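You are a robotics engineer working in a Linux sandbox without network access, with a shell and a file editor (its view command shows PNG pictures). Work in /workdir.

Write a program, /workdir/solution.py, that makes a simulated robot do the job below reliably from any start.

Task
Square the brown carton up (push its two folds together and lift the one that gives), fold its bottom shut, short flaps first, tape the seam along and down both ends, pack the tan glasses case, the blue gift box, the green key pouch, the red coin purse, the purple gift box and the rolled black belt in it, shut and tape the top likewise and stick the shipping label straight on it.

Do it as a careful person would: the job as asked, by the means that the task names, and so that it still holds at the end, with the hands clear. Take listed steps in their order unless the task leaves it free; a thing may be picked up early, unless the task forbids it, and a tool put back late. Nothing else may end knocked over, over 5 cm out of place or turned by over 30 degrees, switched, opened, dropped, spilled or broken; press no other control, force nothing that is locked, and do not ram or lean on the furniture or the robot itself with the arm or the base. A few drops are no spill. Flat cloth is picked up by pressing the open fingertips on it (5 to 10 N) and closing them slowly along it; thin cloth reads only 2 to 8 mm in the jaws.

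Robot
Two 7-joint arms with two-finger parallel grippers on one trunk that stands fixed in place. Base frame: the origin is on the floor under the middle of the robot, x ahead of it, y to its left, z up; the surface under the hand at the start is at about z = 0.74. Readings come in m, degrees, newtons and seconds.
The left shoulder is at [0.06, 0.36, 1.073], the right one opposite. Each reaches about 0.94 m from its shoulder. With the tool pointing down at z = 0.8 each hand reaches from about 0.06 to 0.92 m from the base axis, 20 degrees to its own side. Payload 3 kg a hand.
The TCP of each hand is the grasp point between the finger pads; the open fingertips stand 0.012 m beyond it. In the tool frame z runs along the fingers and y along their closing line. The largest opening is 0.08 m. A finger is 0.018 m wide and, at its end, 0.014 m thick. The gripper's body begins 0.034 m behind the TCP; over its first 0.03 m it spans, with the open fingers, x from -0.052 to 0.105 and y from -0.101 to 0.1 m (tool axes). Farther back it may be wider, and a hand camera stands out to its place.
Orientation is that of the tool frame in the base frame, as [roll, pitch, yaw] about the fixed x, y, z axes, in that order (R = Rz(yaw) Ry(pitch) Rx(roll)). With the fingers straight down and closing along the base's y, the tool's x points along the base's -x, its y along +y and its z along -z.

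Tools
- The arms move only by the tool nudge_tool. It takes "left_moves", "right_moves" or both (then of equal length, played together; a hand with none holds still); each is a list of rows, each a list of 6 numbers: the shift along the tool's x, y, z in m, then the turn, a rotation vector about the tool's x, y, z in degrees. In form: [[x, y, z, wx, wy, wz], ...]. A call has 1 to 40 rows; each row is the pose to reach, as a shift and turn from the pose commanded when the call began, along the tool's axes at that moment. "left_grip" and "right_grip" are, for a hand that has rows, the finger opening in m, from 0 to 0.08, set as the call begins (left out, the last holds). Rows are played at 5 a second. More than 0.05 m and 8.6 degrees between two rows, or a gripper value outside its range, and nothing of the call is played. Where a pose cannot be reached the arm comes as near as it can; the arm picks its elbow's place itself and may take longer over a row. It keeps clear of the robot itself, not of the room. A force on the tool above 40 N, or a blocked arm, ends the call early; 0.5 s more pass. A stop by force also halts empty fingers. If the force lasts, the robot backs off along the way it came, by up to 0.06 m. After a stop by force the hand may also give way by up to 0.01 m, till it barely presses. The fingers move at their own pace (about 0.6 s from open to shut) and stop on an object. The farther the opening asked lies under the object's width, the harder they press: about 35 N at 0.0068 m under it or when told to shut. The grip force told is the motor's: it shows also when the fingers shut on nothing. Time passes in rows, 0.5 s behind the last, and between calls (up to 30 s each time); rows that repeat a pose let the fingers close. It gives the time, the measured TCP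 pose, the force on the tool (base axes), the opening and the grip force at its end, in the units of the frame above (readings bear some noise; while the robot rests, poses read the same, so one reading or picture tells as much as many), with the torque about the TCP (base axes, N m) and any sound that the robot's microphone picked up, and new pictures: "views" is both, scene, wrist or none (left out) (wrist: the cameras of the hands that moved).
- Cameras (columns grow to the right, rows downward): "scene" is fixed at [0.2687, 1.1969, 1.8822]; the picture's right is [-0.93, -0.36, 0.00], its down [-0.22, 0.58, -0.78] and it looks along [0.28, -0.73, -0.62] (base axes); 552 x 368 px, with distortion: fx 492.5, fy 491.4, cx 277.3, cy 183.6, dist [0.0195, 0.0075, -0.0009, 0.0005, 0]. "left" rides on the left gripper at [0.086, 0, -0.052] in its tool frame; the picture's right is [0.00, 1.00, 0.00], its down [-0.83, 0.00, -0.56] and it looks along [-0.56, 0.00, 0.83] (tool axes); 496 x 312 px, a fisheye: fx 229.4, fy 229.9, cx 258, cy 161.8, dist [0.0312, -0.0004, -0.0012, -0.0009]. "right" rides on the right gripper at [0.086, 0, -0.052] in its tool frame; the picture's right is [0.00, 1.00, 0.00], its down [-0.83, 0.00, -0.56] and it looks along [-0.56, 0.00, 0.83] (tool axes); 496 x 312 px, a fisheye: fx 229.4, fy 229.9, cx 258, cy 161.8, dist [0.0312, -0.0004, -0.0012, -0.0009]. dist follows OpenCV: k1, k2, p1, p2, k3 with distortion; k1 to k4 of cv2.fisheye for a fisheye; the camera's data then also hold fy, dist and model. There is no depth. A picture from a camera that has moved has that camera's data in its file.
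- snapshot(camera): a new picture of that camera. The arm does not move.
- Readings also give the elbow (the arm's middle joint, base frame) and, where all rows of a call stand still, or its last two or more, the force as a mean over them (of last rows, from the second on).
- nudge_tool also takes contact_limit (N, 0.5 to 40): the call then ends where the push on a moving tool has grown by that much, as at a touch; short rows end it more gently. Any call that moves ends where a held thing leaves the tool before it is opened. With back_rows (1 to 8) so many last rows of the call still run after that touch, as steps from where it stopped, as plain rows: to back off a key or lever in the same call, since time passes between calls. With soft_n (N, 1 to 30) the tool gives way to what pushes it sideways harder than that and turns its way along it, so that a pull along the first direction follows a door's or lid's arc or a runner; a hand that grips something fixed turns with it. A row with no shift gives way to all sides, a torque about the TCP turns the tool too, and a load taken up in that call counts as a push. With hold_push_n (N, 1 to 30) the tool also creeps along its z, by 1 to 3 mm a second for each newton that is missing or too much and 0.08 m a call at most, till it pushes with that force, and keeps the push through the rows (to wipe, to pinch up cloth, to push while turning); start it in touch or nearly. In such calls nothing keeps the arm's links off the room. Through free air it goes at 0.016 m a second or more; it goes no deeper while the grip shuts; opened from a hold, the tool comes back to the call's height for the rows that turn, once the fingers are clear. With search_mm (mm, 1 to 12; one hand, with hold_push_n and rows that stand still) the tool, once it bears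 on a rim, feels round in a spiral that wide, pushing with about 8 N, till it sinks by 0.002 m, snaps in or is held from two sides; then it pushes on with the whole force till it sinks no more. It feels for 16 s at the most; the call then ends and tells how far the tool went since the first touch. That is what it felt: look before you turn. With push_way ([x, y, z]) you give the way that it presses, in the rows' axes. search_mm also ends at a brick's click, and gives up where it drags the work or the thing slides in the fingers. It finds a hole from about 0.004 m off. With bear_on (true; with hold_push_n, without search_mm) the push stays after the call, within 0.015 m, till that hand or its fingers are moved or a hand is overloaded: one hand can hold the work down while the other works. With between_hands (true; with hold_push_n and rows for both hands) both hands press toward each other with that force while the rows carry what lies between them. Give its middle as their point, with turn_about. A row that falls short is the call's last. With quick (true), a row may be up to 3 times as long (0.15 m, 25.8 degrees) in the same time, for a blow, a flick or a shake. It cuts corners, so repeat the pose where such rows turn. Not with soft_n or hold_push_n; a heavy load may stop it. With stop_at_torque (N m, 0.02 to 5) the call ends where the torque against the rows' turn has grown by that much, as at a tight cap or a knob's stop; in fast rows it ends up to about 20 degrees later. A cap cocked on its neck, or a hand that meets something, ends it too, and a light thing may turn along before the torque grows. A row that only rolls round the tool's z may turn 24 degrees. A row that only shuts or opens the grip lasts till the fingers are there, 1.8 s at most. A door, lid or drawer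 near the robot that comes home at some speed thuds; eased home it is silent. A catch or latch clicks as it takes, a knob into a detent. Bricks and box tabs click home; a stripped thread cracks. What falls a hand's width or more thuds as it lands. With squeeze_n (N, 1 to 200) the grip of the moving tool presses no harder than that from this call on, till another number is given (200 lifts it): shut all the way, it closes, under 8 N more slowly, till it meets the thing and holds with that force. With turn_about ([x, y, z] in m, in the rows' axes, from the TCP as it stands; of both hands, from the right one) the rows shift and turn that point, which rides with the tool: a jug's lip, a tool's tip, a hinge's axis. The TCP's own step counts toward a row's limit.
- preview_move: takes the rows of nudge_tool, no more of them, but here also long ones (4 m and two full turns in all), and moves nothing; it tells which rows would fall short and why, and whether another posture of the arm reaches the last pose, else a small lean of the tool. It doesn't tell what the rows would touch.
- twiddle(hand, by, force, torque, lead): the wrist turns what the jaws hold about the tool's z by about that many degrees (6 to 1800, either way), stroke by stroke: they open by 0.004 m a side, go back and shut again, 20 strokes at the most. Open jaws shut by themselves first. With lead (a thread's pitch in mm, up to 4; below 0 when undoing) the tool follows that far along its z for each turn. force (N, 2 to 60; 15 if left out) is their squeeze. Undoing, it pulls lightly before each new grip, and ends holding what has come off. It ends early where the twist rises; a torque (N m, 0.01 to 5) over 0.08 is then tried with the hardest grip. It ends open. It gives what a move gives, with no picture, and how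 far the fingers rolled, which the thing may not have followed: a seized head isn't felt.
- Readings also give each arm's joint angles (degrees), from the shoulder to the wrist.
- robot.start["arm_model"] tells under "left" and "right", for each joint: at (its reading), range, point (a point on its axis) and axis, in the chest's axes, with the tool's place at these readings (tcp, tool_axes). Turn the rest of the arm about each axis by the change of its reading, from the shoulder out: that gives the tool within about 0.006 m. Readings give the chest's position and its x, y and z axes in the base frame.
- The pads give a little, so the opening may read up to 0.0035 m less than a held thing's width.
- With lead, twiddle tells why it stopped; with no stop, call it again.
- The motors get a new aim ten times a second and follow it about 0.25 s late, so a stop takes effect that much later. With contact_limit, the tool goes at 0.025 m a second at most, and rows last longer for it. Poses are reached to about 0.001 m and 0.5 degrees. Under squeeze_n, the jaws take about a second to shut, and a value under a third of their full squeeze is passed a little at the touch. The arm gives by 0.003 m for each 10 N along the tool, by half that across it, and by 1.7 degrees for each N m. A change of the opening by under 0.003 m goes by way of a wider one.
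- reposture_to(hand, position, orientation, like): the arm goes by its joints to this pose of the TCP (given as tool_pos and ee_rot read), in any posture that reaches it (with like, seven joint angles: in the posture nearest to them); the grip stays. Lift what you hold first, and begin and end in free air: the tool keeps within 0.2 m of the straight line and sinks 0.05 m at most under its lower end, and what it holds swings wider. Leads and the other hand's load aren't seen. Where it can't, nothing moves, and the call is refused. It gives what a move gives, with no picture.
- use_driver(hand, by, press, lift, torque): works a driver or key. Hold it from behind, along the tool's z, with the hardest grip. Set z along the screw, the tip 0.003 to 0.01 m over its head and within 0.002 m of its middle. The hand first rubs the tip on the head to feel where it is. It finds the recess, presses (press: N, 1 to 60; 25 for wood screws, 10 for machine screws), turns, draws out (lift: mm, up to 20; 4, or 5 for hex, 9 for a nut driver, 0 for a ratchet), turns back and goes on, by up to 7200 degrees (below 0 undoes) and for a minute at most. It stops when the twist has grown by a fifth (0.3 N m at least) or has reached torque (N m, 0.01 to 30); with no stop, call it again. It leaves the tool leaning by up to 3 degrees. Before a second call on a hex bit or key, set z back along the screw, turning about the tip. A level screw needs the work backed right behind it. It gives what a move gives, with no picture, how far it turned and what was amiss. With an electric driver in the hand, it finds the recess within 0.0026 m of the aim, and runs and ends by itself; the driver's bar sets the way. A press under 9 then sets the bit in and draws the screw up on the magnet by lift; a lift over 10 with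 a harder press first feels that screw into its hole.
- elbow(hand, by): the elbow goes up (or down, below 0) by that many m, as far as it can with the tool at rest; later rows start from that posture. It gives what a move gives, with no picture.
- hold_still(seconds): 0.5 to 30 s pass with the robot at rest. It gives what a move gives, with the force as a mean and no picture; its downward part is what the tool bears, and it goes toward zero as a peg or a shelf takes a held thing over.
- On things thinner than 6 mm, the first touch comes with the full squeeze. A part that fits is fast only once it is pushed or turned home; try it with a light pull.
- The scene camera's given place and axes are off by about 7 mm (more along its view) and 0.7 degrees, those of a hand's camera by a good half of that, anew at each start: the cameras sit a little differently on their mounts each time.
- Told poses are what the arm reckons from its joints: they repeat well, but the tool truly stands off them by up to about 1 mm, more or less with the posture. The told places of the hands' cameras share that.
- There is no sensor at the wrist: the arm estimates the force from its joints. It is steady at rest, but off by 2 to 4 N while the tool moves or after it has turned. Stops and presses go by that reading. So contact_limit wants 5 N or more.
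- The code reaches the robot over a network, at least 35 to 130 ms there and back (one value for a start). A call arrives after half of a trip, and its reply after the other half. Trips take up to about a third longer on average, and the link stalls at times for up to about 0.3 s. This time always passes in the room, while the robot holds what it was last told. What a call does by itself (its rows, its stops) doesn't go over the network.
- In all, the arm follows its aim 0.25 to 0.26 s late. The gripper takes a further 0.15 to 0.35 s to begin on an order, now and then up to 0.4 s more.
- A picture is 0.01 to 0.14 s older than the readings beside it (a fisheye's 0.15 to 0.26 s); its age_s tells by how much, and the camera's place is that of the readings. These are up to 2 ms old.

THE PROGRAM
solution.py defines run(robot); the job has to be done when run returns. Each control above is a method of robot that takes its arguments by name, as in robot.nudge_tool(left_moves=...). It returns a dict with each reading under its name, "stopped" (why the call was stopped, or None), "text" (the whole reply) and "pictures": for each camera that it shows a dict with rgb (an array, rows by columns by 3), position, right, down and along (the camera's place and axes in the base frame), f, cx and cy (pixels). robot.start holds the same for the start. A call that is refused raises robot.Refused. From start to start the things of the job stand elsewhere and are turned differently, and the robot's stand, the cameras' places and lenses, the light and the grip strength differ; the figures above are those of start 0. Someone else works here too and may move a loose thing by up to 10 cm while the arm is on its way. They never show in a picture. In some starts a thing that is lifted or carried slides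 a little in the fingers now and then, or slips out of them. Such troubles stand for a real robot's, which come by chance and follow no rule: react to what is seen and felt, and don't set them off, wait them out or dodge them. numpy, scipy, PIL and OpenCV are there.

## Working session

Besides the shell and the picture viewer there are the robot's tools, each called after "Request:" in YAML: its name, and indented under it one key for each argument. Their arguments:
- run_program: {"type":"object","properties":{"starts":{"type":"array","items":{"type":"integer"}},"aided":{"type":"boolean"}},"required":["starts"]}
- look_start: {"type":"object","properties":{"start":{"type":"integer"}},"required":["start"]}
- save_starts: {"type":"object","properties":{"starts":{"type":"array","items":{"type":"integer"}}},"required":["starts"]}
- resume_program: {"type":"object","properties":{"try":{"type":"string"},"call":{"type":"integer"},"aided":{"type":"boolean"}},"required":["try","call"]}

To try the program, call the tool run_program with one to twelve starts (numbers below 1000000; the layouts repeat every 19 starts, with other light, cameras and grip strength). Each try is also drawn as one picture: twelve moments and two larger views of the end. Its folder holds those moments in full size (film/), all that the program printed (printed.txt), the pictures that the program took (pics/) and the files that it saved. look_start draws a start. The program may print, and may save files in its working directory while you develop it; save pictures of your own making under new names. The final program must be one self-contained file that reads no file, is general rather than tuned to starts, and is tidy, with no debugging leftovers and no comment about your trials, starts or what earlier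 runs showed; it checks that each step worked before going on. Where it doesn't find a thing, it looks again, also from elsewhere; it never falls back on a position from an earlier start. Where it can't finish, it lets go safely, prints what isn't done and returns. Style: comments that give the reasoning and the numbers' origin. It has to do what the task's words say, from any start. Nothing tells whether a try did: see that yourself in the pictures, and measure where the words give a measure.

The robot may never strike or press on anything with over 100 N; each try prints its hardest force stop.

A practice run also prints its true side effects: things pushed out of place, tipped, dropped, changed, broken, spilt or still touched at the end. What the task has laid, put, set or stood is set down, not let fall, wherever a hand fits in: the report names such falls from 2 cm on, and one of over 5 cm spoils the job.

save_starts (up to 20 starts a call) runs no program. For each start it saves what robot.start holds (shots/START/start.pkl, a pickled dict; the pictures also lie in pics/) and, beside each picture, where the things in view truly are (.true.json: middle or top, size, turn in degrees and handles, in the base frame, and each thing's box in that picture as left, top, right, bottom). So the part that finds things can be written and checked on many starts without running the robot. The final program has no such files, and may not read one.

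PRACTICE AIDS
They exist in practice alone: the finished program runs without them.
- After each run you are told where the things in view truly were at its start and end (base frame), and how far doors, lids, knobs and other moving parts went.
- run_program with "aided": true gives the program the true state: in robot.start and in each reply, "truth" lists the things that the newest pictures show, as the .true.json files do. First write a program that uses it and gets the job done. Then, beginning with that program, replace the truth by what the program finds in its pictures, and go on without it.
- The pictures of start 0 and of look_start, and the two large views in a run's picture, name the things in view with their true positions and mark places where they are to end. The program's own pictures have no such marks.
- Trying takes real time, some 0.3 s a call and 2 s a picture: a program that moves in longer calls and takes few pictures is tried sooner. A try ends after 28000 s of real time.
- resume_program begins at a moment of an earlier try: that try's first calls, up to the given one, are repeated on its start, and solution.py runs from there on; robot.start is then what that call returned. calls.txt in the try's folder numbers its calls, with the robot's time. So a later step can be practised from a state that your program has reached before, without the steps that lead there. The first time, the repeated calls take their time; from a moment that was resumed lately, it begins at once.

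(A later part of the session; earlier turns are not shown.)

```bash
cd /workdir && cat src/a_geometry.py src/b_things.py src/c_vision.py
```

```text
"""Erect a flat carton, tape its bottom, pack six things, tape its top and label it.

Lengths are in m, angles in degrees, forces in N; a pose is a 4 x 4 matrix in the base frame.
Every place comes from the hand cameras: models of known size are fitted to the outlines in
the pictures, and each thing is looked at again just before it is touched.
"""
from functools import partial
from itertools import islice, product
from typing import NamedTuple

import cv2
import numpy as np
from scipy.optimize import least_squares
from scipy.spatial import ConvexHull
from scipy.spatial.transform import Rotation

# ---------------------------------------------------------------------------- geometry

X, Y, Z = np.eye(3)
DOWN = np.diag([-1.0, 1.0, -1.0])       # fingers down, closing along y, camera toward the robot
HANDS = ("left", "right")
SIDE = {"left": 1, "right": -1}
OTHER = {"left": "right", "right": "left"}
TABLE = 0.74
TIP = 0.012                             # the fingertips stand this far beyond the TCP
FINGER_HALF_WIDTH = 0.009
FINGER_THICKNESS = 0.014


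class Trouble(Exception):
    """A step did not work; the text says what was seen or felt."""


def rot(axis, degrees):
    return cv2.Rodrigues(axis * np.radians(degrees))[0]


def pose(position=(0, 0, 0), rotation=np.eye(3)):
    result = np.eye(4)
    result[:3, :3], result[:3, 3] = rotation, position
    return result


def shift(x=0.0, y=0.0, z=0.0):
    return pose((x, y, z))


def level(x, y, yaw, z=TABLE):
    """The pose of something that stands level."""
    c, s = np.cos(np.radians(yaw)), np.sin(np.radians(yaw))
    return np.array([[c, -s, 0, x], [s, c, 0, y], [0, 0, 1, z], [0, 0, 0, 1]])


def at(place, rotation, point=(0, 0, TIP)):
    """The tool pose that brings a point of the tool to a place."""
    return pose(np.asarray(place, float) - rotation @ np.asarray(point, float), rotation)


def apply(frame, points):
    return np.asarray(points, float) @ frame[:3, :3].T + frame[:3, 3]


def inverse(frame):
    return pose(-frame[:3, :3].T @ frame[:3, 3], frame[:3, :3].T)


def turn_vector(rotation):
    return cv2.Rodrigues(np.ascontiguousarray(rotation))[0].ravel()


def between(a, b, share):
    turn = cv2.Rodrigues(turn_vector(a[:3, :3].T @ b[:3, :3]) * share)[0]
    return pose(a[:3, 3] * (1 - share) + b[:3, 3] * share, a[:3, :3] @ turn)


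def apart(a, b):
    """Distance and angle between two poses."""
    return (np.linalg.norm(a[:3, 3] - b[:3, 3]),
            np.degrees(np.linalg.norm(turn_vector(a[:3, :3].T @ b[:3, :3]))))


def steps_needed(a, b, step, turn):
    distance, angle = apart(a, b)
    return max(1, int(np.ceil(max(distance / step, angle / turn) - 1e-6)))


def wrap(degrees, period=360):
    return (degrees + period / 2) % period - period / 2


def sweep(start, end, step):
    """Evenly spaced values from start to end, both included, at most step apart."""
    return np.linspace(start, end, int(np.ceil(abs(end - start) / step)) + 1)


def sin(degrees):
    return np.sin(np.radians(degrees))


def cos(degrees):
    return np.cos(np.radians(degrees))


# ---------------------------------------------------------------------------- the things
# All sizes in this section are measured on the things themselves.

def rectangle(x0, x1, y0, y1):
    return np.array([[x0, y0], [x1, y0], [x1, y1], [x0, y1]], float)


def rounded(length, width, radius, x=0.0, y=0.0):
    """A rectangle with round corners; a disc if both sides are twice the radius."""
    angles = np.arange(9, 360, 18)
    ring = np.column_stack([cos(angles), sin(angles)])
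    return radius * ring + np.sign(ring) * [length / 2 - radius, width / 2 - radius] + [x, y]


def disc(x, y, radius):
    return rounded(2 * radius, 2 * radius, radius, x, y)


def prism(outline, z0, z1):
    """A convex part, as its lower and upper ring of corners."""
    return np.array([np.column_stack([outline, np.full(len(outline), z)]) for z in (z0, z1)])


class Shape:
    """Convex parts that share their colours, with sample points along their edges."""

    def __init__(self, colours, parts, spacing=0.005):
        self.colours, self.parts = colours, parts
        points, tangents = [], []
        for low, high in parts:
            for starts, ends in ((low, np.roll(low, 1, 0)), (high, np.roll(high, 1, 0)), (low, high)):
                for start, end in zip(starts, ends):
                    length = np.linalg.norm(end - start)
                    count = int(length / spacing + 0.7)
                    points += [start + (end - start) * (i + 0.5) / count for i in range(count)]
                    tangents += [(end - start) / length] * count
        self.points, self.tangents = np.array(points), np.array(tangents)


class Item:
    """A thing to pack. Its frame lies on the table under its middle, x along its length."""

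    def __init__(self, colours, length, width, height, radius=0.0, bevel=0.0):
        self.length, self.width, self.height = length, width, height
        self.round = length == width
        self.grip_height = 0.8 * height     # so high that the fingertips stay off the floor in a tilt
        outline = (rounded(length, width, radius) if radius
                   else rectangle(-length / 2, length / 2, -width / 2, width / 2))
        self.shape = Shape(colours, [prism(outline, bevel, height - bevel)], 0.004)


CASE, PURSE, BELT = "tan glasses case", "red coin purse", "rolled black belt"
BLUE, GREEN, PURPLE = "blue gift box", "green key pouch", "purple gift box"
CARTON, GUN, LABEL = "carton", "tape gun", "shipping label"
ITEMS = {
    GREEN: Item(["green"], 0.084, 0.040, 0.022, radius=0.012, bevel=0.002),
    PURSE: Item(["red"], 0.074, 0.050, 0.024, radius=0.013, bevel=0.002),
    CASE: Item(["tan", "tape", "card"], 0.134, 0.049, 0.032, radius=0.012, bevel=0.002),
    PURPLE: Item(["purple"], 0.070, 0.045, 0.028),
    BLUE: Item(["blue"], 0.095, 0.058, 0.022),
    BELT: Item(["dark", "beige"], 0.054, 0.054, 0.030, radius=0.027),
}

# The gun lies on its side. It is gripped as near its heavy roll as the fingers fit; its frame is on
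# the table under that place, x toward the roller. It is known by its red handle and hub.
GUN_GRIP_HEIGHT = 0.029
GUN_HANDLE_WIDTH = 0.022
GUN_SHAPE = Shape(["red"], [prism(rectangle(-0.120, 0.008, -0.011, 0.011), 0.015, 0.043),
                            prism(disc(0.071, 0.026, 0.038), 0.053, 0.055)])

# The label's frame is on the table under its middle, x from its free end into the feeder.
LABEL_LENGTH, LABEL_WIDTH, FEEDER_HEIGHT = 0.114, 0.076, 0.075
LABEL_OUTLINE = rectangle(-LABEL_LENGTH / 2, LABEL_LENGTH / 2, -LABEL_WIDTH / 2, LABEL_WIDTH / 2)
LABEL_SHAPE = Shape(["white"], [prism(LABEL_OUTLINE, FEEDER_HEIGHT - 0.0002, FEEDER_HEIGHT)])

# The carton: inner length and width, board, flaps, and the flaps' creases from the walls' middle.
LENGTH, WIDTH, BOARD, FLAP = 0.240, 0.170, 0.004, 0.085
SHORT_CREASE, LONG_CREASE = 0.047, 0.051
END, FLANK = LENGTH / 2 + BOARD, WIDTH / 2 + BOARD      # outer faces of the short and long walls
FLAP_END = LONG_CREASE + FLAP
FOLD = (LENGTH + WIDTH) / 2                             # the flat carton's folds from its middle
CARD = ["card", "tan", "tape", "beige"]                 # card looks richer in shadow, paler at a slant

# The flat carton's frame: x along its folds, away from the robot. The right fold is the higher.
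FLAT_SHAPE = Shape(["card"], [prism(rectangle(-FLAP_END, FLAP_END, -FOLD, 0.032), 0.010, 0.014),
                              prism(rectangle(-0.132, 0.132, -FOLD, FOLD), 0.005, 0.008),
                              prism(rectangle(-FLAP_END, FLAP_END, -0.032, FOLD), 0.0, 0.004)], 0.008)


def tube_shape(angle):
    """The opened carton lying on a long wall, its short walls at this angle to the table."""
    rise = WIDTH * np.array([-cos(angle), sin(angle)]) + [0, BOARD]
    left, right = np.array([END, BOARD / 2]), np.array([-END, BOARD / 2])
    section = np.array([right, left, left + rise, right + rise])
    return Shape(CARD, [np.roll(prism(section, -0.134, 0.134), 1, axis=2)], 0.008)


def box_shape(middle, short=None, long=None):
    """The standing carton, x along its seam, with the middle of its walls at this height.

    short and long are the angles of the upper flaps (0 upright, 90 shut); None leaves them out.
    """
    parts = [prism(rectangle(-x, x, -y, y), 0.002, middle + LONG_CREASE)       # the walls leave the corners open
             for x, y in ((END, WIDTH / 2 - 0.001), (LENGTH / 2 - 0.001, FLANK))]
    for yaw, reach, half, crease, angle in ((0, END, WIDTH / 2, SHORT_CREASE, short),
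                                            (90, FLANK, LENGTH / 2, LONG_CREASE, long)):
        if angle is not None:
            flap = prism(rectangle(-BOARD / 2, BOARD / 2, 0.002 - half, half - 0.002), 0, FLAP)
            hinge = pose((reach - BOARD / 2, 0, middle + crease), rot(Y, -angle))
            parts += [apply(level(0, 0, yaw + turn, 0) @ hinge, flap) for turn in (0, 180)]
    return Shape(CARD, parts, 0.008)


# ---------------------------------------------------------------------------- vision

# Colours as (log red/green, log blue/green, log brightness), each less the table's own value,
# which takes out a camera's cast and exposure. They are medians over pictures of the things.
PALETTE = [
    ("table", 0.00, 0.00, 0.0), ("table", 0.03, 0.00, -0.6), ("wall", -0.35, -0.17, -0.1),
    ("card", 0.54, -0.31, 0.1), ("card", 0.57, -0.33, -0.7), ("beige", 0.44, -0.17, -0.3),
    ("tan", 0.70, -0.48, 0.0), ("tape", 0.71, -0.65, -0.2),
    ("red", 1.15, -0.09, -0.3), ("red", 0.90, -0.07, -0.5),
    ("blue", 0.03, 0.42, -0.5), ("blue", 0.15, 0.27, -0.2),
    ("green", -0.02, -0.24, -0.4), ("green", 0.00, -0.18, -0.9),
    ("purple", 0.60, 0.45, -0.4), ("purple", 0.55, 0.25, 0.0),
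    ("dark", 0.38, -0.03, -0.6), ("dark", 0.30, 0.06, -1.1),
    ("grey", 0.33, 0.01, 0.1), ("white", 0.33, 0.02, 0.6),
]
COLOUR_NAMES = np.array([entry[0] for entry in PALETTE])
COLOUR_VALUES = np.array([entry[1:] for entry in PALETTE], np.float32)
COLOUR_WEIGHTS = np.float32([1, 1, 0.25])   # shadows change brightness four times as much as hue
MAP_STEP = 0.004
MAP_X = np.arange(0.36, 1.10, MAP_STEP)     # the part of the room that the arms can reach
MAP_Y = np.arange(-0.90, 0.90, MAP_STEP)
MOUNT_SPREAD = np.array([0.004] * 3 + [np.radians(0.4)] * 3)    # as stated for a hand camera


def sample(image, pixels):
    pixels = pixels.astype(np.float32)
    return cv2.remap(image, pixels[..., 0], pixels[..., 1], cv2.INTER_LINEAR)


def cast(points, eye, z):
    """Where the rays from the eye through these points meet the level z."""
    return eye[:2] + (points[:, :2] - eye[:2]) * ((eye[2] - z) / (eye[2] - points[:, 2:]))


class View:
    """A picture of a hand camera, its pixels sorted by colour."""

    def __init__(self, picture, hand, tool, opening, mounts):
        self.picture, self.hand, self.mounts = picture, hand, mounts
        self.told = pose(picture["position"],
                         np.column_stack([picture[axis] for axis in ("right", "down", "along")]))
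        self.rgb = cv2.GaussianBlur(np.float32(picture["rgb"]), (0, 0), 0.8)
        self.open = self.beside_fingers(tool, opening)
        log = np.log(self.rgb + 8)
        tones = np.dstack([log[..., 0] - log[..., 1], log[..., 2] - log[..., 1], log.mean(2)])
        tones -= self.table_tone(tones)
        misfit = [(((tones - value) * COLOUR_WEIGHTS) ** 2).sum(2) for value in COLOUR_VALUES]
        self.colour = np.argmin(misfit, 0)

    def beside_fingers(self, tool, opening):
        """1 where the picture shows the room: inside the lens's circle and off the fingers."""
        clear = np.uint8(self.rgb.max(2) > 7)
        for side, (z0, z1, inner, outer) in product((1, -1), ((-0.012, 0.014, -0.003, 0.017),
                                                              (-0.045, -0.012, 0.002, 0.029))):
            finger = prism(rectangle(-0.011, 0.011, side * (opening / 2 + inner),
                                     side * (opening / 2 + outer)), z0, z1)
            corners = self.project(apply(tool, finger.reshape(-1, 3)))
            cv2.fillConvexPoly(clear, cv2.convexHull(np.int32(corners)), 0)
        return np.float32(clear)

    def table_tone(self, tones):
        """The table is the blue-green surface in front of the robot; the walls are a purer green."""
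        grid = np.stack(np.meshgrid(np.arange(0.55, 1.0, 0.01), np.arange(-0.7, 0.7, 0.01), [TABLE]), -1)
        pixels = self.project(grid[:, :, 0])
        seen = sample(tones, pixels)[sample(self.open, pixels) > 0.99]
        teal = seen[(seen[:, 0] < -0.17) & (seen[:, 0] > -0.5) & (abs(seen[:, 1] + 0.04) < 0.13)]
        return np.median(teal, 0) if len(teal) > 20 else np.float32([-0.33, -0.05, 4.77])

    def camera(self):
        error = self.mounts[self.hand]
        return self.told @ pose(error[:3], cv2.Rodrigues(error[3:])[0])

    def project(self, points):
        """Pixels of base-frame points, by OpenCV's fisheye model."""
        local = apply(inverse(self.camera()), points)
        radius = np.hypot(local[..., 0], local[..., 1]) + 1e-12
        angle = np.minimum(np.arctan2(radius, local[..., 2]), 1.5)
        bent = angle * np.polyval(list(self.picture["dist"])[::-1] + [1], angle ** 2) / radius
        p = self.picture
        return local[..., :2] * bent[..., None] * [p["f"], p["fy"]] + [p["cx"], p["cy"]]

    def mask(self, colours):
        return np.float32(np.isin(COLOUR_NAMES, colours)[self.colour])

    def share(self, colours, points):
        """The share of the visible ones among these points that show one of the colours."""
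        pixels = self.project(points)[None]
        visible = sample(self.open, pixels)
        return float((sample(self.mask(colours), pixels) * visible).sum() / max(visible.sum(), 1))

    def outline(self, shape, place):
        """The shape's sample points that lie on its outline, their pixels and outward normals."""
        eye = self.camera()[:3, 3]
        world = apply(place, shape.points)
        flat = cast(world, eye, TABLE)
        along = cast(apply(place, shape.points + 0.001 * shape.tangents), eye, TABLE) - flat
        across = along[:, ::-1] * [1, -1] / (np.linalg.norm(along, axis=1, keepdims=True) + 1e-12)
        hulls = [ConvexHull(cast(apply(place, part.reshape(-1, 3)), eye, TABLE), qhull_options="QJ").equations
                 for part in shape.parts]

        def outside(offset):
            probe = flat + offset * across
            return np.all([(probe @ h[:, :2].T + h[:, 2]).max(1) > 0 for h in hulls], 0)

        way = 1.0 * (outside(0.0004) & outside(0.01)) - (outside(-0.0004) & outside(-0.01))
        keep = way != 0
        pixels, ahead, beyond = (
            self.project(np.column_stack([spot, np.full(len(spot), TABLE)])[keep])
            for spot in (flat, flat + along, flat + 0.001 * way[:, None] * across))
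        normals = (ahead - pixels)[:, ::-1] * [1, -1]
        normals *= (np.sign((normals * (beyond - pixels)).sum(1))
                    / (np.linalg.norm(normals, axis=1) + 1e-12))[:, None]
        return shape.points[keep], pixels, normals

    def edges(self, shape, place, reach):
        """Look up to reach pixels across the outline for the step out of the shape's colours.

        Gives the points that found one, its pixels, the normals, and how many points were in view.
        """
        points, pixels, normals = self.outline(shape, place)
        offsets = np.arange(-reach - 3, reach + 3.1, 0.5)
        lines = pixels[:, None] + offsets[:, None] * normals[:, None]
        rgb, own, clear = (sample(image, lines) for image in (self.rgb, self.mask(shape.colours), self.open))

        def moved(values, by):
            return values[:, 6 + by:len(offsets) - 6 + by]

        # The colours 2 to 3 pixels to either side say which step is meant; its steepest place
        # says where it is, whatever the blur.
        gate = (np.maximum(moved(own, -4), moved(own, -6)) * (1 - np.maximum(moved(own, 4), moved(own, 6)))
                * moved(clear, -6) * moved(clear, 6))
        before, slope, after = (np.linalg.norm(moved(rgb, k + 1) - moved(rgb, k - 1), axis=2) for k in (-1, 0, 1))
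        centre = offsets[6:-6]
        score = (gate > 0.5) * (slope >= before) * (slope >= after) * slope / (1 + (centre / reach) ** 2)
        rows, best = np.arange(len(points)), score.argmax(1)
        a, b, c = before[rows, best], slope[rows, best], after[rows, best]
        offset = centre[best] + 0.25 * (a - c) / np.minimum(a - 2 * b + c, -1e-6)
        found = score[rows, best] > 2
        in_view = int((clear[:, len(offsets) // 2] > 0.99).sum())
        return points[found], (pixels + offset[:, None] * normals)[found], normals[found], in_view


def colour_map(views, colours, z):
    """From above, on the level z: the share of each cell in these colours, and whether it is seen."""
    grid = np.stack(np.meshgrid(MAP_X, MAP_Y, [z], indexing="ij"), -1)[:, :, 0]
    total, weights = 0, 0
    for view in views:
        pixels = view.project(grid)
        ray = grid - view.camera()[:3, 3]
        steepness = abs(ray[..., 2]) / np.linalg.norm(ray, axis=2)
        weight = sample(view.open, pixels) * steepness ** 6      # the steepest view hides least
        total, weights = total + weight * sample(view.mask(colours), pixels), weights + weight
    return np.float32(total / (weights + 1e-9)), np.float32(weights > 1e-4)


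def search(views, shape, yaws, near=None, radius=None, ground=None):
    """Slide the shape's outline over the colour map. Gives the best pose and its score, 1 at most.

    The inside should have the shape's colours and a 12 mm band around it should not; if ground
    names colours, the band should have those.
    """
    base = TABLE if near is None else near[2, 3]
    z = base + np.mean([part[..., 2].mean() for part in shape.parts])
    own, seen = colour_map(views, shape.colours, z)
    foreign = own if ground is None else own + 0.5 * (seen - colour_map(views, ground, z)[0])
    allowed = np.ones(own.shape, bool)
    eye = np.array([0, 0, 100.0])
    if near is not None:
        allowed = np.hypot(MAP_X[:, None] - near[0, 3], MAP_Y - near[1, 3]) <= radius
        eye = views[0].camera()[:3, 3] - near[:3, 3] * [1, 1, 0]
    best = (None, -np.inf)
    for yaw in yaws:
        corners = [cast(apply(level(0, 0, yaw, base), part.reshape(-1, 3)), eye, z) / MAP_STEP
                   for part in shape.parts]
        half = int(max(abs(c).max() for c in corners)) + 6
        inside = np.zeros((2 * half + 1,) * 2, np.float32)
        for c in corners:
            cv2.fillConvexPoly(inside, cv2.convexHull(np.int32(np.round(c[:, ::-1] + half))), 1)
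        band = cv2.dilate(inside, np.ones((9, 9))) - cv2.dilate(inside, np.ones((3, 3)))

        def mean(image, kernel):
            total, count = (cv2.filter2D(i, -1, kernel, borderType=cv2.BORDER_CONSTANT) for i in (image, seen))
            return total / np.maximum(count, 0.7 * kernel.sum())

        score = np.where(allowed, mean(own, inside) - mean(foreign, band), -9)
        i, j = np.unravel_index(score.argmax(), score.shape)
        if score[i, j] > best[1]:
            best = (level(MAP_X[i], MAP_Y[j], yaw, base), float(score[i, j]))
    return best


def fit(views, things, reaches=(8, 4, 2), calibrate=False):
    """Move each (shape, pose) on its level until its outline lies on the edges in the views.

    With calibrate, the errors of the cameras' mounts are fitted too; views with differently turned
    hands tell them apart from the things' places. Gives the poses, and for each the share of its
    visible outline that found an edge.
    """
    shapes, places = zip(*things)
    mounts = views[0].mounts
    for reach in reaches:
        matches = [(view, k, *view.edges(shape, places[k], reach))
                   for view in views for k, shape in enumerate(shapes)]

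        def moved(values):
            if calibrate:
                mounts.update(zip(HANDS, values[-12:].reshape(2, 6) * MOUNT_SPREAD))
            return [place @ level(*values[3 * k:3 * k + 3] * [0.001, 0.001, 1], 0)
                    for k, place in enumerate(places)]

        def misses(values):
            now = moved(values)
            pixels = [((view.project(apply(now[k], points)) - found) * normals).sum(1)
                      for view, k, points, found, normals, _ in matches]
            return np.concatenate(pixels + [0.05 * values[:3 * len(places)], 2 * values[3 * len(places):]])

        start = np.zeros(3 * len(places))
        if calibrate:
            start = np.concatenate([start] + [mounts[hand] / MOUNT_SPREAD for hand in HANDS])
        places = moved(least_squares(misses, start, loss="soft_l1", f_scale=reach / 5, max_nfev=25).x)
    support = [sum(len(m[2]) for m in matches if m[1] == k) / max(10, sum(m[5] for m in matches if m[1] == k))
               for k in range(len(places))]
    return places, support
```

```bash
cd /workdir && cat src/d_arms.py src/e_motions.py
```

```text
# ---------------------------------------------------------------------------- the arms

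# The arm as robot.start["arm_model"] gives it, with all joints at zero. The elbow's lower limit
# is raised to 30 degrees, since the arm is fully stretched at 27.
JOINT_LIMITS = np.array([[-164, 164], [-99, 99], [-164, 164], [30, 174],
                         [-164, 164], [-33, 179], [-209, 119]], float)
LINKS = np.array([[0, 0, 0], [0, 0, 0], [0, 0, 0], [0.0825, 0, 0.316],
                  [-0.0825, 0, 0.384], [0, 0, 0], [-0.088, 0, 0]])
WRIST_TO_TCP = 0.207
ARM_RADIUS = 0.058
SHOULDER = {hand: np.array([0.06, 0.36 * SIDE[hand], 1.073]) for hand in HANDS}
# Each hand rests ahead of its shoulder, above the tallest the carton ever stands (0.272 m).
PARK = {hand: pose((0.56, 0.38 * SIDE[hand], 1.08), DOWN) for hand in HANDS}
PARK_JOINTS = np.array([0, -8, 0, 127, 0, 62, 0], float)


def forward(hand, joints):
    """The tool's pose, and the place and axis of each joint."""
    place, rotation, places, axes = SHOULDER[hand], np.eye(3), [], []
    for index, angle in enumerate(np.radians(joints)):
        place = place + rotation @ LINKS[index]
        axis = Y if index % 2 else -SIDE[hand] * Z
        places.append(place)
        axes.append(rotation @ axis)
        rotation = rotation @ cv2.Rodrigues(axis * angle)[0]
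    return pose(place + WRIST_TO_TCP * rotation[:, 2], rotation), np.array(places), np.array(axes)


def follow(hand, joints, path):
    """The joints along a path, by least joint motion as the robot does it; None if out of reach."""
    postures = []
    for goal in subdivide([forward(hand, joints)[0]] + list(path), 0.04, 8):
        for _ in range(15):
            tool, places, axes = forward(hand, joints)
            miss = np.r_[goal[:3, 3] - tool[:3, 3], 0.3 * turn_vector(goal[:3, :3] @ tool[:3, :3].T)]
            if abs(miss).max() < 3e-4:
                break
            jacobian = np.vstack([np.cross(axes, tool[:3, 3] - places).T, 0.3 * axes.T])
            change = jacobian.T @ np.linalg.solve(jacobian @ jacobian.T + 1e-4 * np.eye(6), miss)
            joints = np.clip(joints + np.degrees(change), JOINT_LIMITS[:, 0] + 3, JOINT_LIMITS[:, 1] - 3)
        else:
            return None
        postures.append(joints)
    return postures


def subdivide(path, step, turn):
    """The poses after the first one, with more put in so that none is farther than step and turn."""
    poses = []
    for a, b in zip(path, path[1:]):
        count = steps_needed(a, b, step, turn)
        poses += [between(a, b, (i + 1) / count) for i in range(count)]
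    return poses


def lean_and_twist(hand, tool, last_joint):
    """A tool's rotation as a twist about the vertical from DOWN, followed by a lean.

    Of the twists that differ by full turns, it is the one that suits this angle of the last joint.
    """
    axis = np.cross(-Z, tool[:3, 2])
    lean = axis / (np.linalg.norm(axis) + 1e-12) * np.arccos(np.clip(-tool[2, 2], -1, 1))
    upright = cv2.Rodrigues(-lean)[0] @ tool[:3, :3] @ DOWN
    ahead = tool[:3, 3] - SHOULDER[hand]
    expected = np.degrees(np.arctan2(ahead[1], ahead[0])) + SIDE[hand] * last_joint
    return lean, expected + wrap(np.degrees(np.arctan2(upright[1, 0], upright[0, 0])) - expected)


def swing(hand, joints, start, goal, count=8):
    """A straight way to the goal on which the wrist turns round the side that its range allows."""
    lean0, twist0 = lean_and_twist(hand, start, joints[6])
    lean1, twist1 = lean_and_twist(hand, goal, JOINT_LIMITS[6].mean())
    return [pose(start[:3, 3] * (1 - s) + goal[:3, 3] * s,
                 cv2.Rodrigues(lean0 * (1 - s) + lean1 * s)[0] @ rot(Z, twist0 * (1 - s) + twist1 * s) @ DOWN)
            for s in np.linspace(0, 1, count + 1)[1:]]


def from_park(hand, path):
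    """The joints along a path that is begun from the resting pose; None if out of reach."""
    arrival = follow(hand, PARK_JOINTS, swing(hand, PARK_JOINTS, PARK[hand], path[0]))
    return arrival and follow(hand, arrival[-1], path)


def hand_points(opening):
    """Points on the gripper's surface in the tool frame, measured in pictures of the other hand."""
    half = opening / 2
    fingers = [(x, side * y, z) for side in (1, -1) for x in (-FINGER_HALF_WIDTH, 0, FINGER_HALF_WIDTH)
               for y, z in ((half, TIP), (half + FINGER_THICKNESS, TIP), (half, -0.004),
                            (half + FINGER_THICKNESS, -0.004), (half + 0.025, -0.020))]
    body = product((-0.02, 0.02), np.linspace(-0.1, 0.1, 13), (-0.034, -0.1))
    housing = product((-0.053,), (-0.025, 0, 0.025), (-0.045, -0.08))
    camera = [(x, y, z) for y in (-0.016, 0.016) for x, z in ((0.06, -0.05), (0.105, -0.047), (0.115, -0.064))]
    wrist = [(x, y, -0.13) for x, y in disc(0, 0, 0.044)[::2]]
    return np.array([*fingers, *body, *housing, *camera, *wrist])


def arm_points(hand, joints):
    """Points on the axis of the wrist and the near half of the forearm."""
    _, places, _ = forward(hand, joints)
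    return np.array([places[6]] + [places[5] + s * (places[3] - places[5]) for s in (0, 0.2, 0.4)])


class Slipped(Trouble):
    """What a hand held has left its fingers."""


class Arms:
    """Moves the hands to poses in the base frame, and keeps the newest readings."""

    def __init__(self, robot):
        self.robot, self.reply = robot, robot.start
        self.aim = {hand: self.tool(hand) for hand in HANDS}
        self.heard = []

    def tool(self, hand):
        turn = Rotation.from_euler("xyz", self.reply[f"{hand}_ee_rot"], degrees=True)
        return pose(self.reply[f"{hand}_tool_pos"], turn.as_matrix())

    def joints(self, hand):
        return np.array(self.reply[f"{hand}_joint angles"], float)

    def force(self, hand):
        return np.array(self.reply.get(f"{hand}_mean force", self.reply[f"{hand}_wrist_force"]), float)

    def opening(self, hand):
        return self.reply[f"{hand}_grip_width"]

    def move(self, paths, step=0.04, turn=7, grip=None, rest=0, **options):
        """Take each hand through its poses, the hands in step; rest is a count of still rows at the end.

        Gives True if a contact_limit ended the move. Any other stop raises Trouble.
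        """
        paths = {hand: [self.aim[hand]] + (path if isinstance(path, list) else [path])
                 for hand, path in paths.items()}
        rows = []
        for index in range(max(map(len, paths.values())) - 1):
            legs = {hand: (path + [path[-1]] * (index + 1))[index:index + 2] for hand, path in paths.items()}
            count = max(steps_needed(a, b, step, turn) for a, b in legs.values())
            rows += [{hand: between(a, b, (i + 1) / count) for hand, (a, b) in legs.items()} for i in range(count)]
        rows += rows[-1:] * rest
        if grip is not None:
            options.update({f"{hand}_grip": float(grip) for hand in paths})
        return any(self.play(rows[first:first + 40], options) for first in range(0, len(rows), 40))

    def play(self, rows, options):
        """One call of nudge_tool, whose rows count from the pose that was last commanded."""
        moves = {}
        for hand in rows[0]:
            steps = [inverse(self.aim[hand]) @ row[hand] for row in rows]
            moves[f"{hand}_moves"] = [np.r_[s[:3, 3], np.degrees(turn_vector(s[:3, :3]))].tolist() for s in steps]
        self.reply = self.robot.nudge_tool(**moves, **options)
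        self.heard.append(str(self.reply.get("heard") or ""))
        stopped, short = self.reply["stopped"], "out of reach" in self.reply["text"]
        for hand in rows[0]:
            self.aim[hand] = self.tool(hand) if stopped or short else rows[-1][hand]
        if short:
            raise Trouble("a hand could not reach its pose")
        if stopped and "changed by as much" not in stopped:
            raise Trouble(f"a move was stopped: {stopped}")
        return bool(stopped)

    def grip(self, hand, opening, squeeze=200):
        """Set the fingers and wait for them; gives the opening that they come to."""
        self.move({hand: self.aim[hand]}, grip=opening, squeeze_n=squeeze)
        return self.opening(hand)

    def wait(self, seconds):
        for part in np.diff(sweep(0, seconds, 30)):
            self.reply = self.robot.hold_still(seconds=float(part))

    def settle(self, hand):
        """In free air a hand is where it is aimed; this clears what a stop under load left unsure."""
        self.aim[hand] = self.tool(hand)

    def straighten(self, hand):
        """Bring a parked arm's elbow back to the posture that all plans begin with."""
        if abs(self.joints(hand) - PARK_JOINTS).max() > 12:
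            self.reply = self.robot.reposture_to(hand=hand, position=PARK[hand][:3, 3].tolist(),
                                                 orientation=[180, 0, 180], like=PARK_JOINTS.tolist())
            self.settle(hand)


# ---------------------------------------------------------------------------- the hands' poses
# Each function gives tool poses in the frame of the thing that is worked on.

def pressing_flat(hand, depth):
    """Open fingertips on the flat carton's walls, whose top slopes from 14 to 8 mm toward the left."""
    height = 0.014 if hand == "right" else 0.011
    return at((0, SIDE[hand] * 0.11, height - depth), rot(Z, -90 * SIDE[hand]) @ DOWN)


def pushing_left_fold(angle, preload):
    """The fingers' sides against the low fold, while the short walls stand at this angle.

    They begin flush with the card's edges: a push on an outer corner would lock the carton shut.
    """
    rotation = rot(X, np.interp(angle, [10, 40], [-3.5, -10])) @ rot(Z, -90) @ DOWN
    fold = FOLD - WIDTH * (1 - cos(angle)) / 2
    heel, tip, *housing = np.array([[FINGER_HALF_WIDTH, 0, TIP], [-FINGER_HALF_WIDTH, 0, TIP],
                                    [-0.052, 0, -0.05], [-0.052, 0, -0.1]]) @ rotation.T
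    height = 0.001 - heel[2]
    # As the wall gets steep it meets the gripper's housing, which then does the pushing.
    y = max([fold - tip[1]] + [fold - (height + p[2] - BOARD) * cos(angle) / sin(angle) - p[1] for p in housing])
    return pose((0, y - preload, height), rotation)


def lifting_right_fold(angle, preload):
    """The outer fingertip on the short wall's edge, close to the high fold's crease.

    As the fold opens, its two edges form a notch that keeps the fingertip. The hand leans so that
    the inner finger clears the top wall, and rests on it in the end.
    """
    foot = pose((0, WIDTH * (1 + cos(angle)) / 2 - FOLD, BOARD), rot(X, -angle))
    return at(apply(foot, (0, preload - WIDTH, -0.0015)),
              rot(X, np.interp(angle, [60, 88], [8, 3])) @ DOWN, (0, -0.04, TIP))


def bending_walls(angle, depth):
    """Past square: the inner fingertip presses on the top wall and carries it along."""
    return at((0, 0.08 - LENGTH / 2 - WIDTH * cos(angle), 2 * BOARD + WIDTH * sin(angle) - depth),
              rot(X, np.interp(angle, [90, 110], [2, -2])) @ DOWN, (0, 0.04, TIP))


def clamping(hand, reach, up, roll, lean=0):
    """Fingertips against a wall that is reach from the carton's middle, the hand pointing inward.

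    With roll 0 the fingers close along x; lean raises the wrist, about the fingertips' upper edge.
    """
    side, edge = SIDE[hand], FINGER_HALF_WIDTH * np.sign(lean)
    inward = np.column_stack([Z, -side * X, -side * Y])
    return pose((0, 0, up), rot(Y, roll)) @ at((0, side * reach, edge), inward @ rot(Y, -lean), (edge, 0, TIP))


def on_flap(hinge, angle, radius, proud):
    """(outward, up) of a place on a flap that is folded inward by angle, proud of its mid-plane."""
    return hinge - radius * sin(angle) + proud * cos(angle), radius * cos(angle) + proud * sin(angle)


def folding_short(hand, angle):
    """The inner finger folds a short flap. The frame is at the creases' height, the seam along y.

    The gripper with its camera is as deep as the carton is wide; 27 mm ahead of the middle it
    passes between the long flaps. Up to 90 degrees the fingertip's outer edge bears, then its inner.
    """
    side = SIDE[hand]
    out, up = on_flap(END - BOARD / 2, angle, 0.055, 0.003)
    if angle < 0:
        out, up = END + 0.001 - FLAP * sin(angle), 0.055
    out += np.interp(angle, [90, 110], [FINGER_THICKNESS, 0])
    return at((0.027, side * out, up), DOWN, (0, -side * 0.04, TIP))


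def folding_long(hand, angle):
    """Both fingertips fold a long flap. The frame is at the creases' height, the seam along x."""
    side = SIDE[hand]
    out, up = on_flap(FLANK - BOARD / 2, angle, 0.055, 0.003)
    if angle < 0:
        out, up = FLANK + 0.001 - FLAP * sin(angle), 0.055
    edge = FINGER_HALF_WIDTH * np.sign(angle - 62)
    return at((0, side * out, up), rot(X, -25 * side) @ rot(Z, -90 * side) @ DOWN, (edge, 0, TIP))


def spreading_long(hand, angle):
    """From inside, the fingers' sides draw a long flap outward by this angle."""
    side = SIDE[hand]
    out, up = on_flap(FLANK - BOARD / 2, -angle, 0.065, -BOARD / 2)
    return at((0, side * out, up), rot(X, -10 * side) @ rot(Z, -90 * side) @ DOWN, (FINGER_HALF_WIDTH, 0, TIP))


def spreading_short(hand, angle):
    """Astride a short flap, the inner finger draws it outward by this angle."""
    side = SIDE[hand]
    out, up = on_flap(END - BOARD / 2, -angle, 0.065, -BOARD / 2)
    return at((0, side * out, up), DOWN, (0, -side * 0.03, TIP))


# The left hand holds the shut long flaps: first astride the seam, then from the side, off the tape.
HOLD_ASTRIDE = at((-0.06, 0, 0), rot(Y, -15) @ DOWN)
HOLD_ASIDE = at((0.03, 0.065, -0.003), rot(X, -35) @ rot(Z, -90) @ DOWN, (FINGER_HALF_WIDTH, 0, TIP))
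ROLLER = np.array([-0.174, -0.034, 0])      # the roller's axle in the frame of the hand that holds the gun
ROLLER_RADIUS = 0.0125


def taping(x, z, lean):
    """The gun's roller over the seam. With lean 0 the handle is upright; below 0 it leans to the robot."""
    return at((x, 0, z), rot(Z, 90) @ rot(X, lean) @ np.column_stack([Z, -Y, X]), ROLLER)


# Leaning by 15 degrees, and 8 mm ahead of the middle, the gripper just fits down into the carton.
PACK_LEAN, PACK_AHEAD = 15, 0.008


def grasping(item, turn, lean=PACK_LEAN, ahead=PACK_AHEAD):
    """The fingers shut across the item, ahead of its middle; with a lean above 0 the camera's side is raised."""
    return level(0, 0, turn, 0) @ pose((ahead, 0, item.grip_height), rot(Y, lean) @ DOWN)


def inside(y, height, tilt=0):
    """The hand in the carton. The frame is on its floor, the seam along y."""
    return pose((PACK_AHEAD, y, height), rot(X, tilt) @ rot(Y, PACK_LEAN) @ DOWN)


def pinching_tab(pitch, x=-LABEL_LENGTH / 6, z=0.0):
    """Pads above and below the label's free third, which is bent up by pitch about the line (x, z)."""
    return at((x, 0, z), rot(Y, pitch - 90) @ rot(Z, -90) @ DOWN, (0, 0, 0.03))
```

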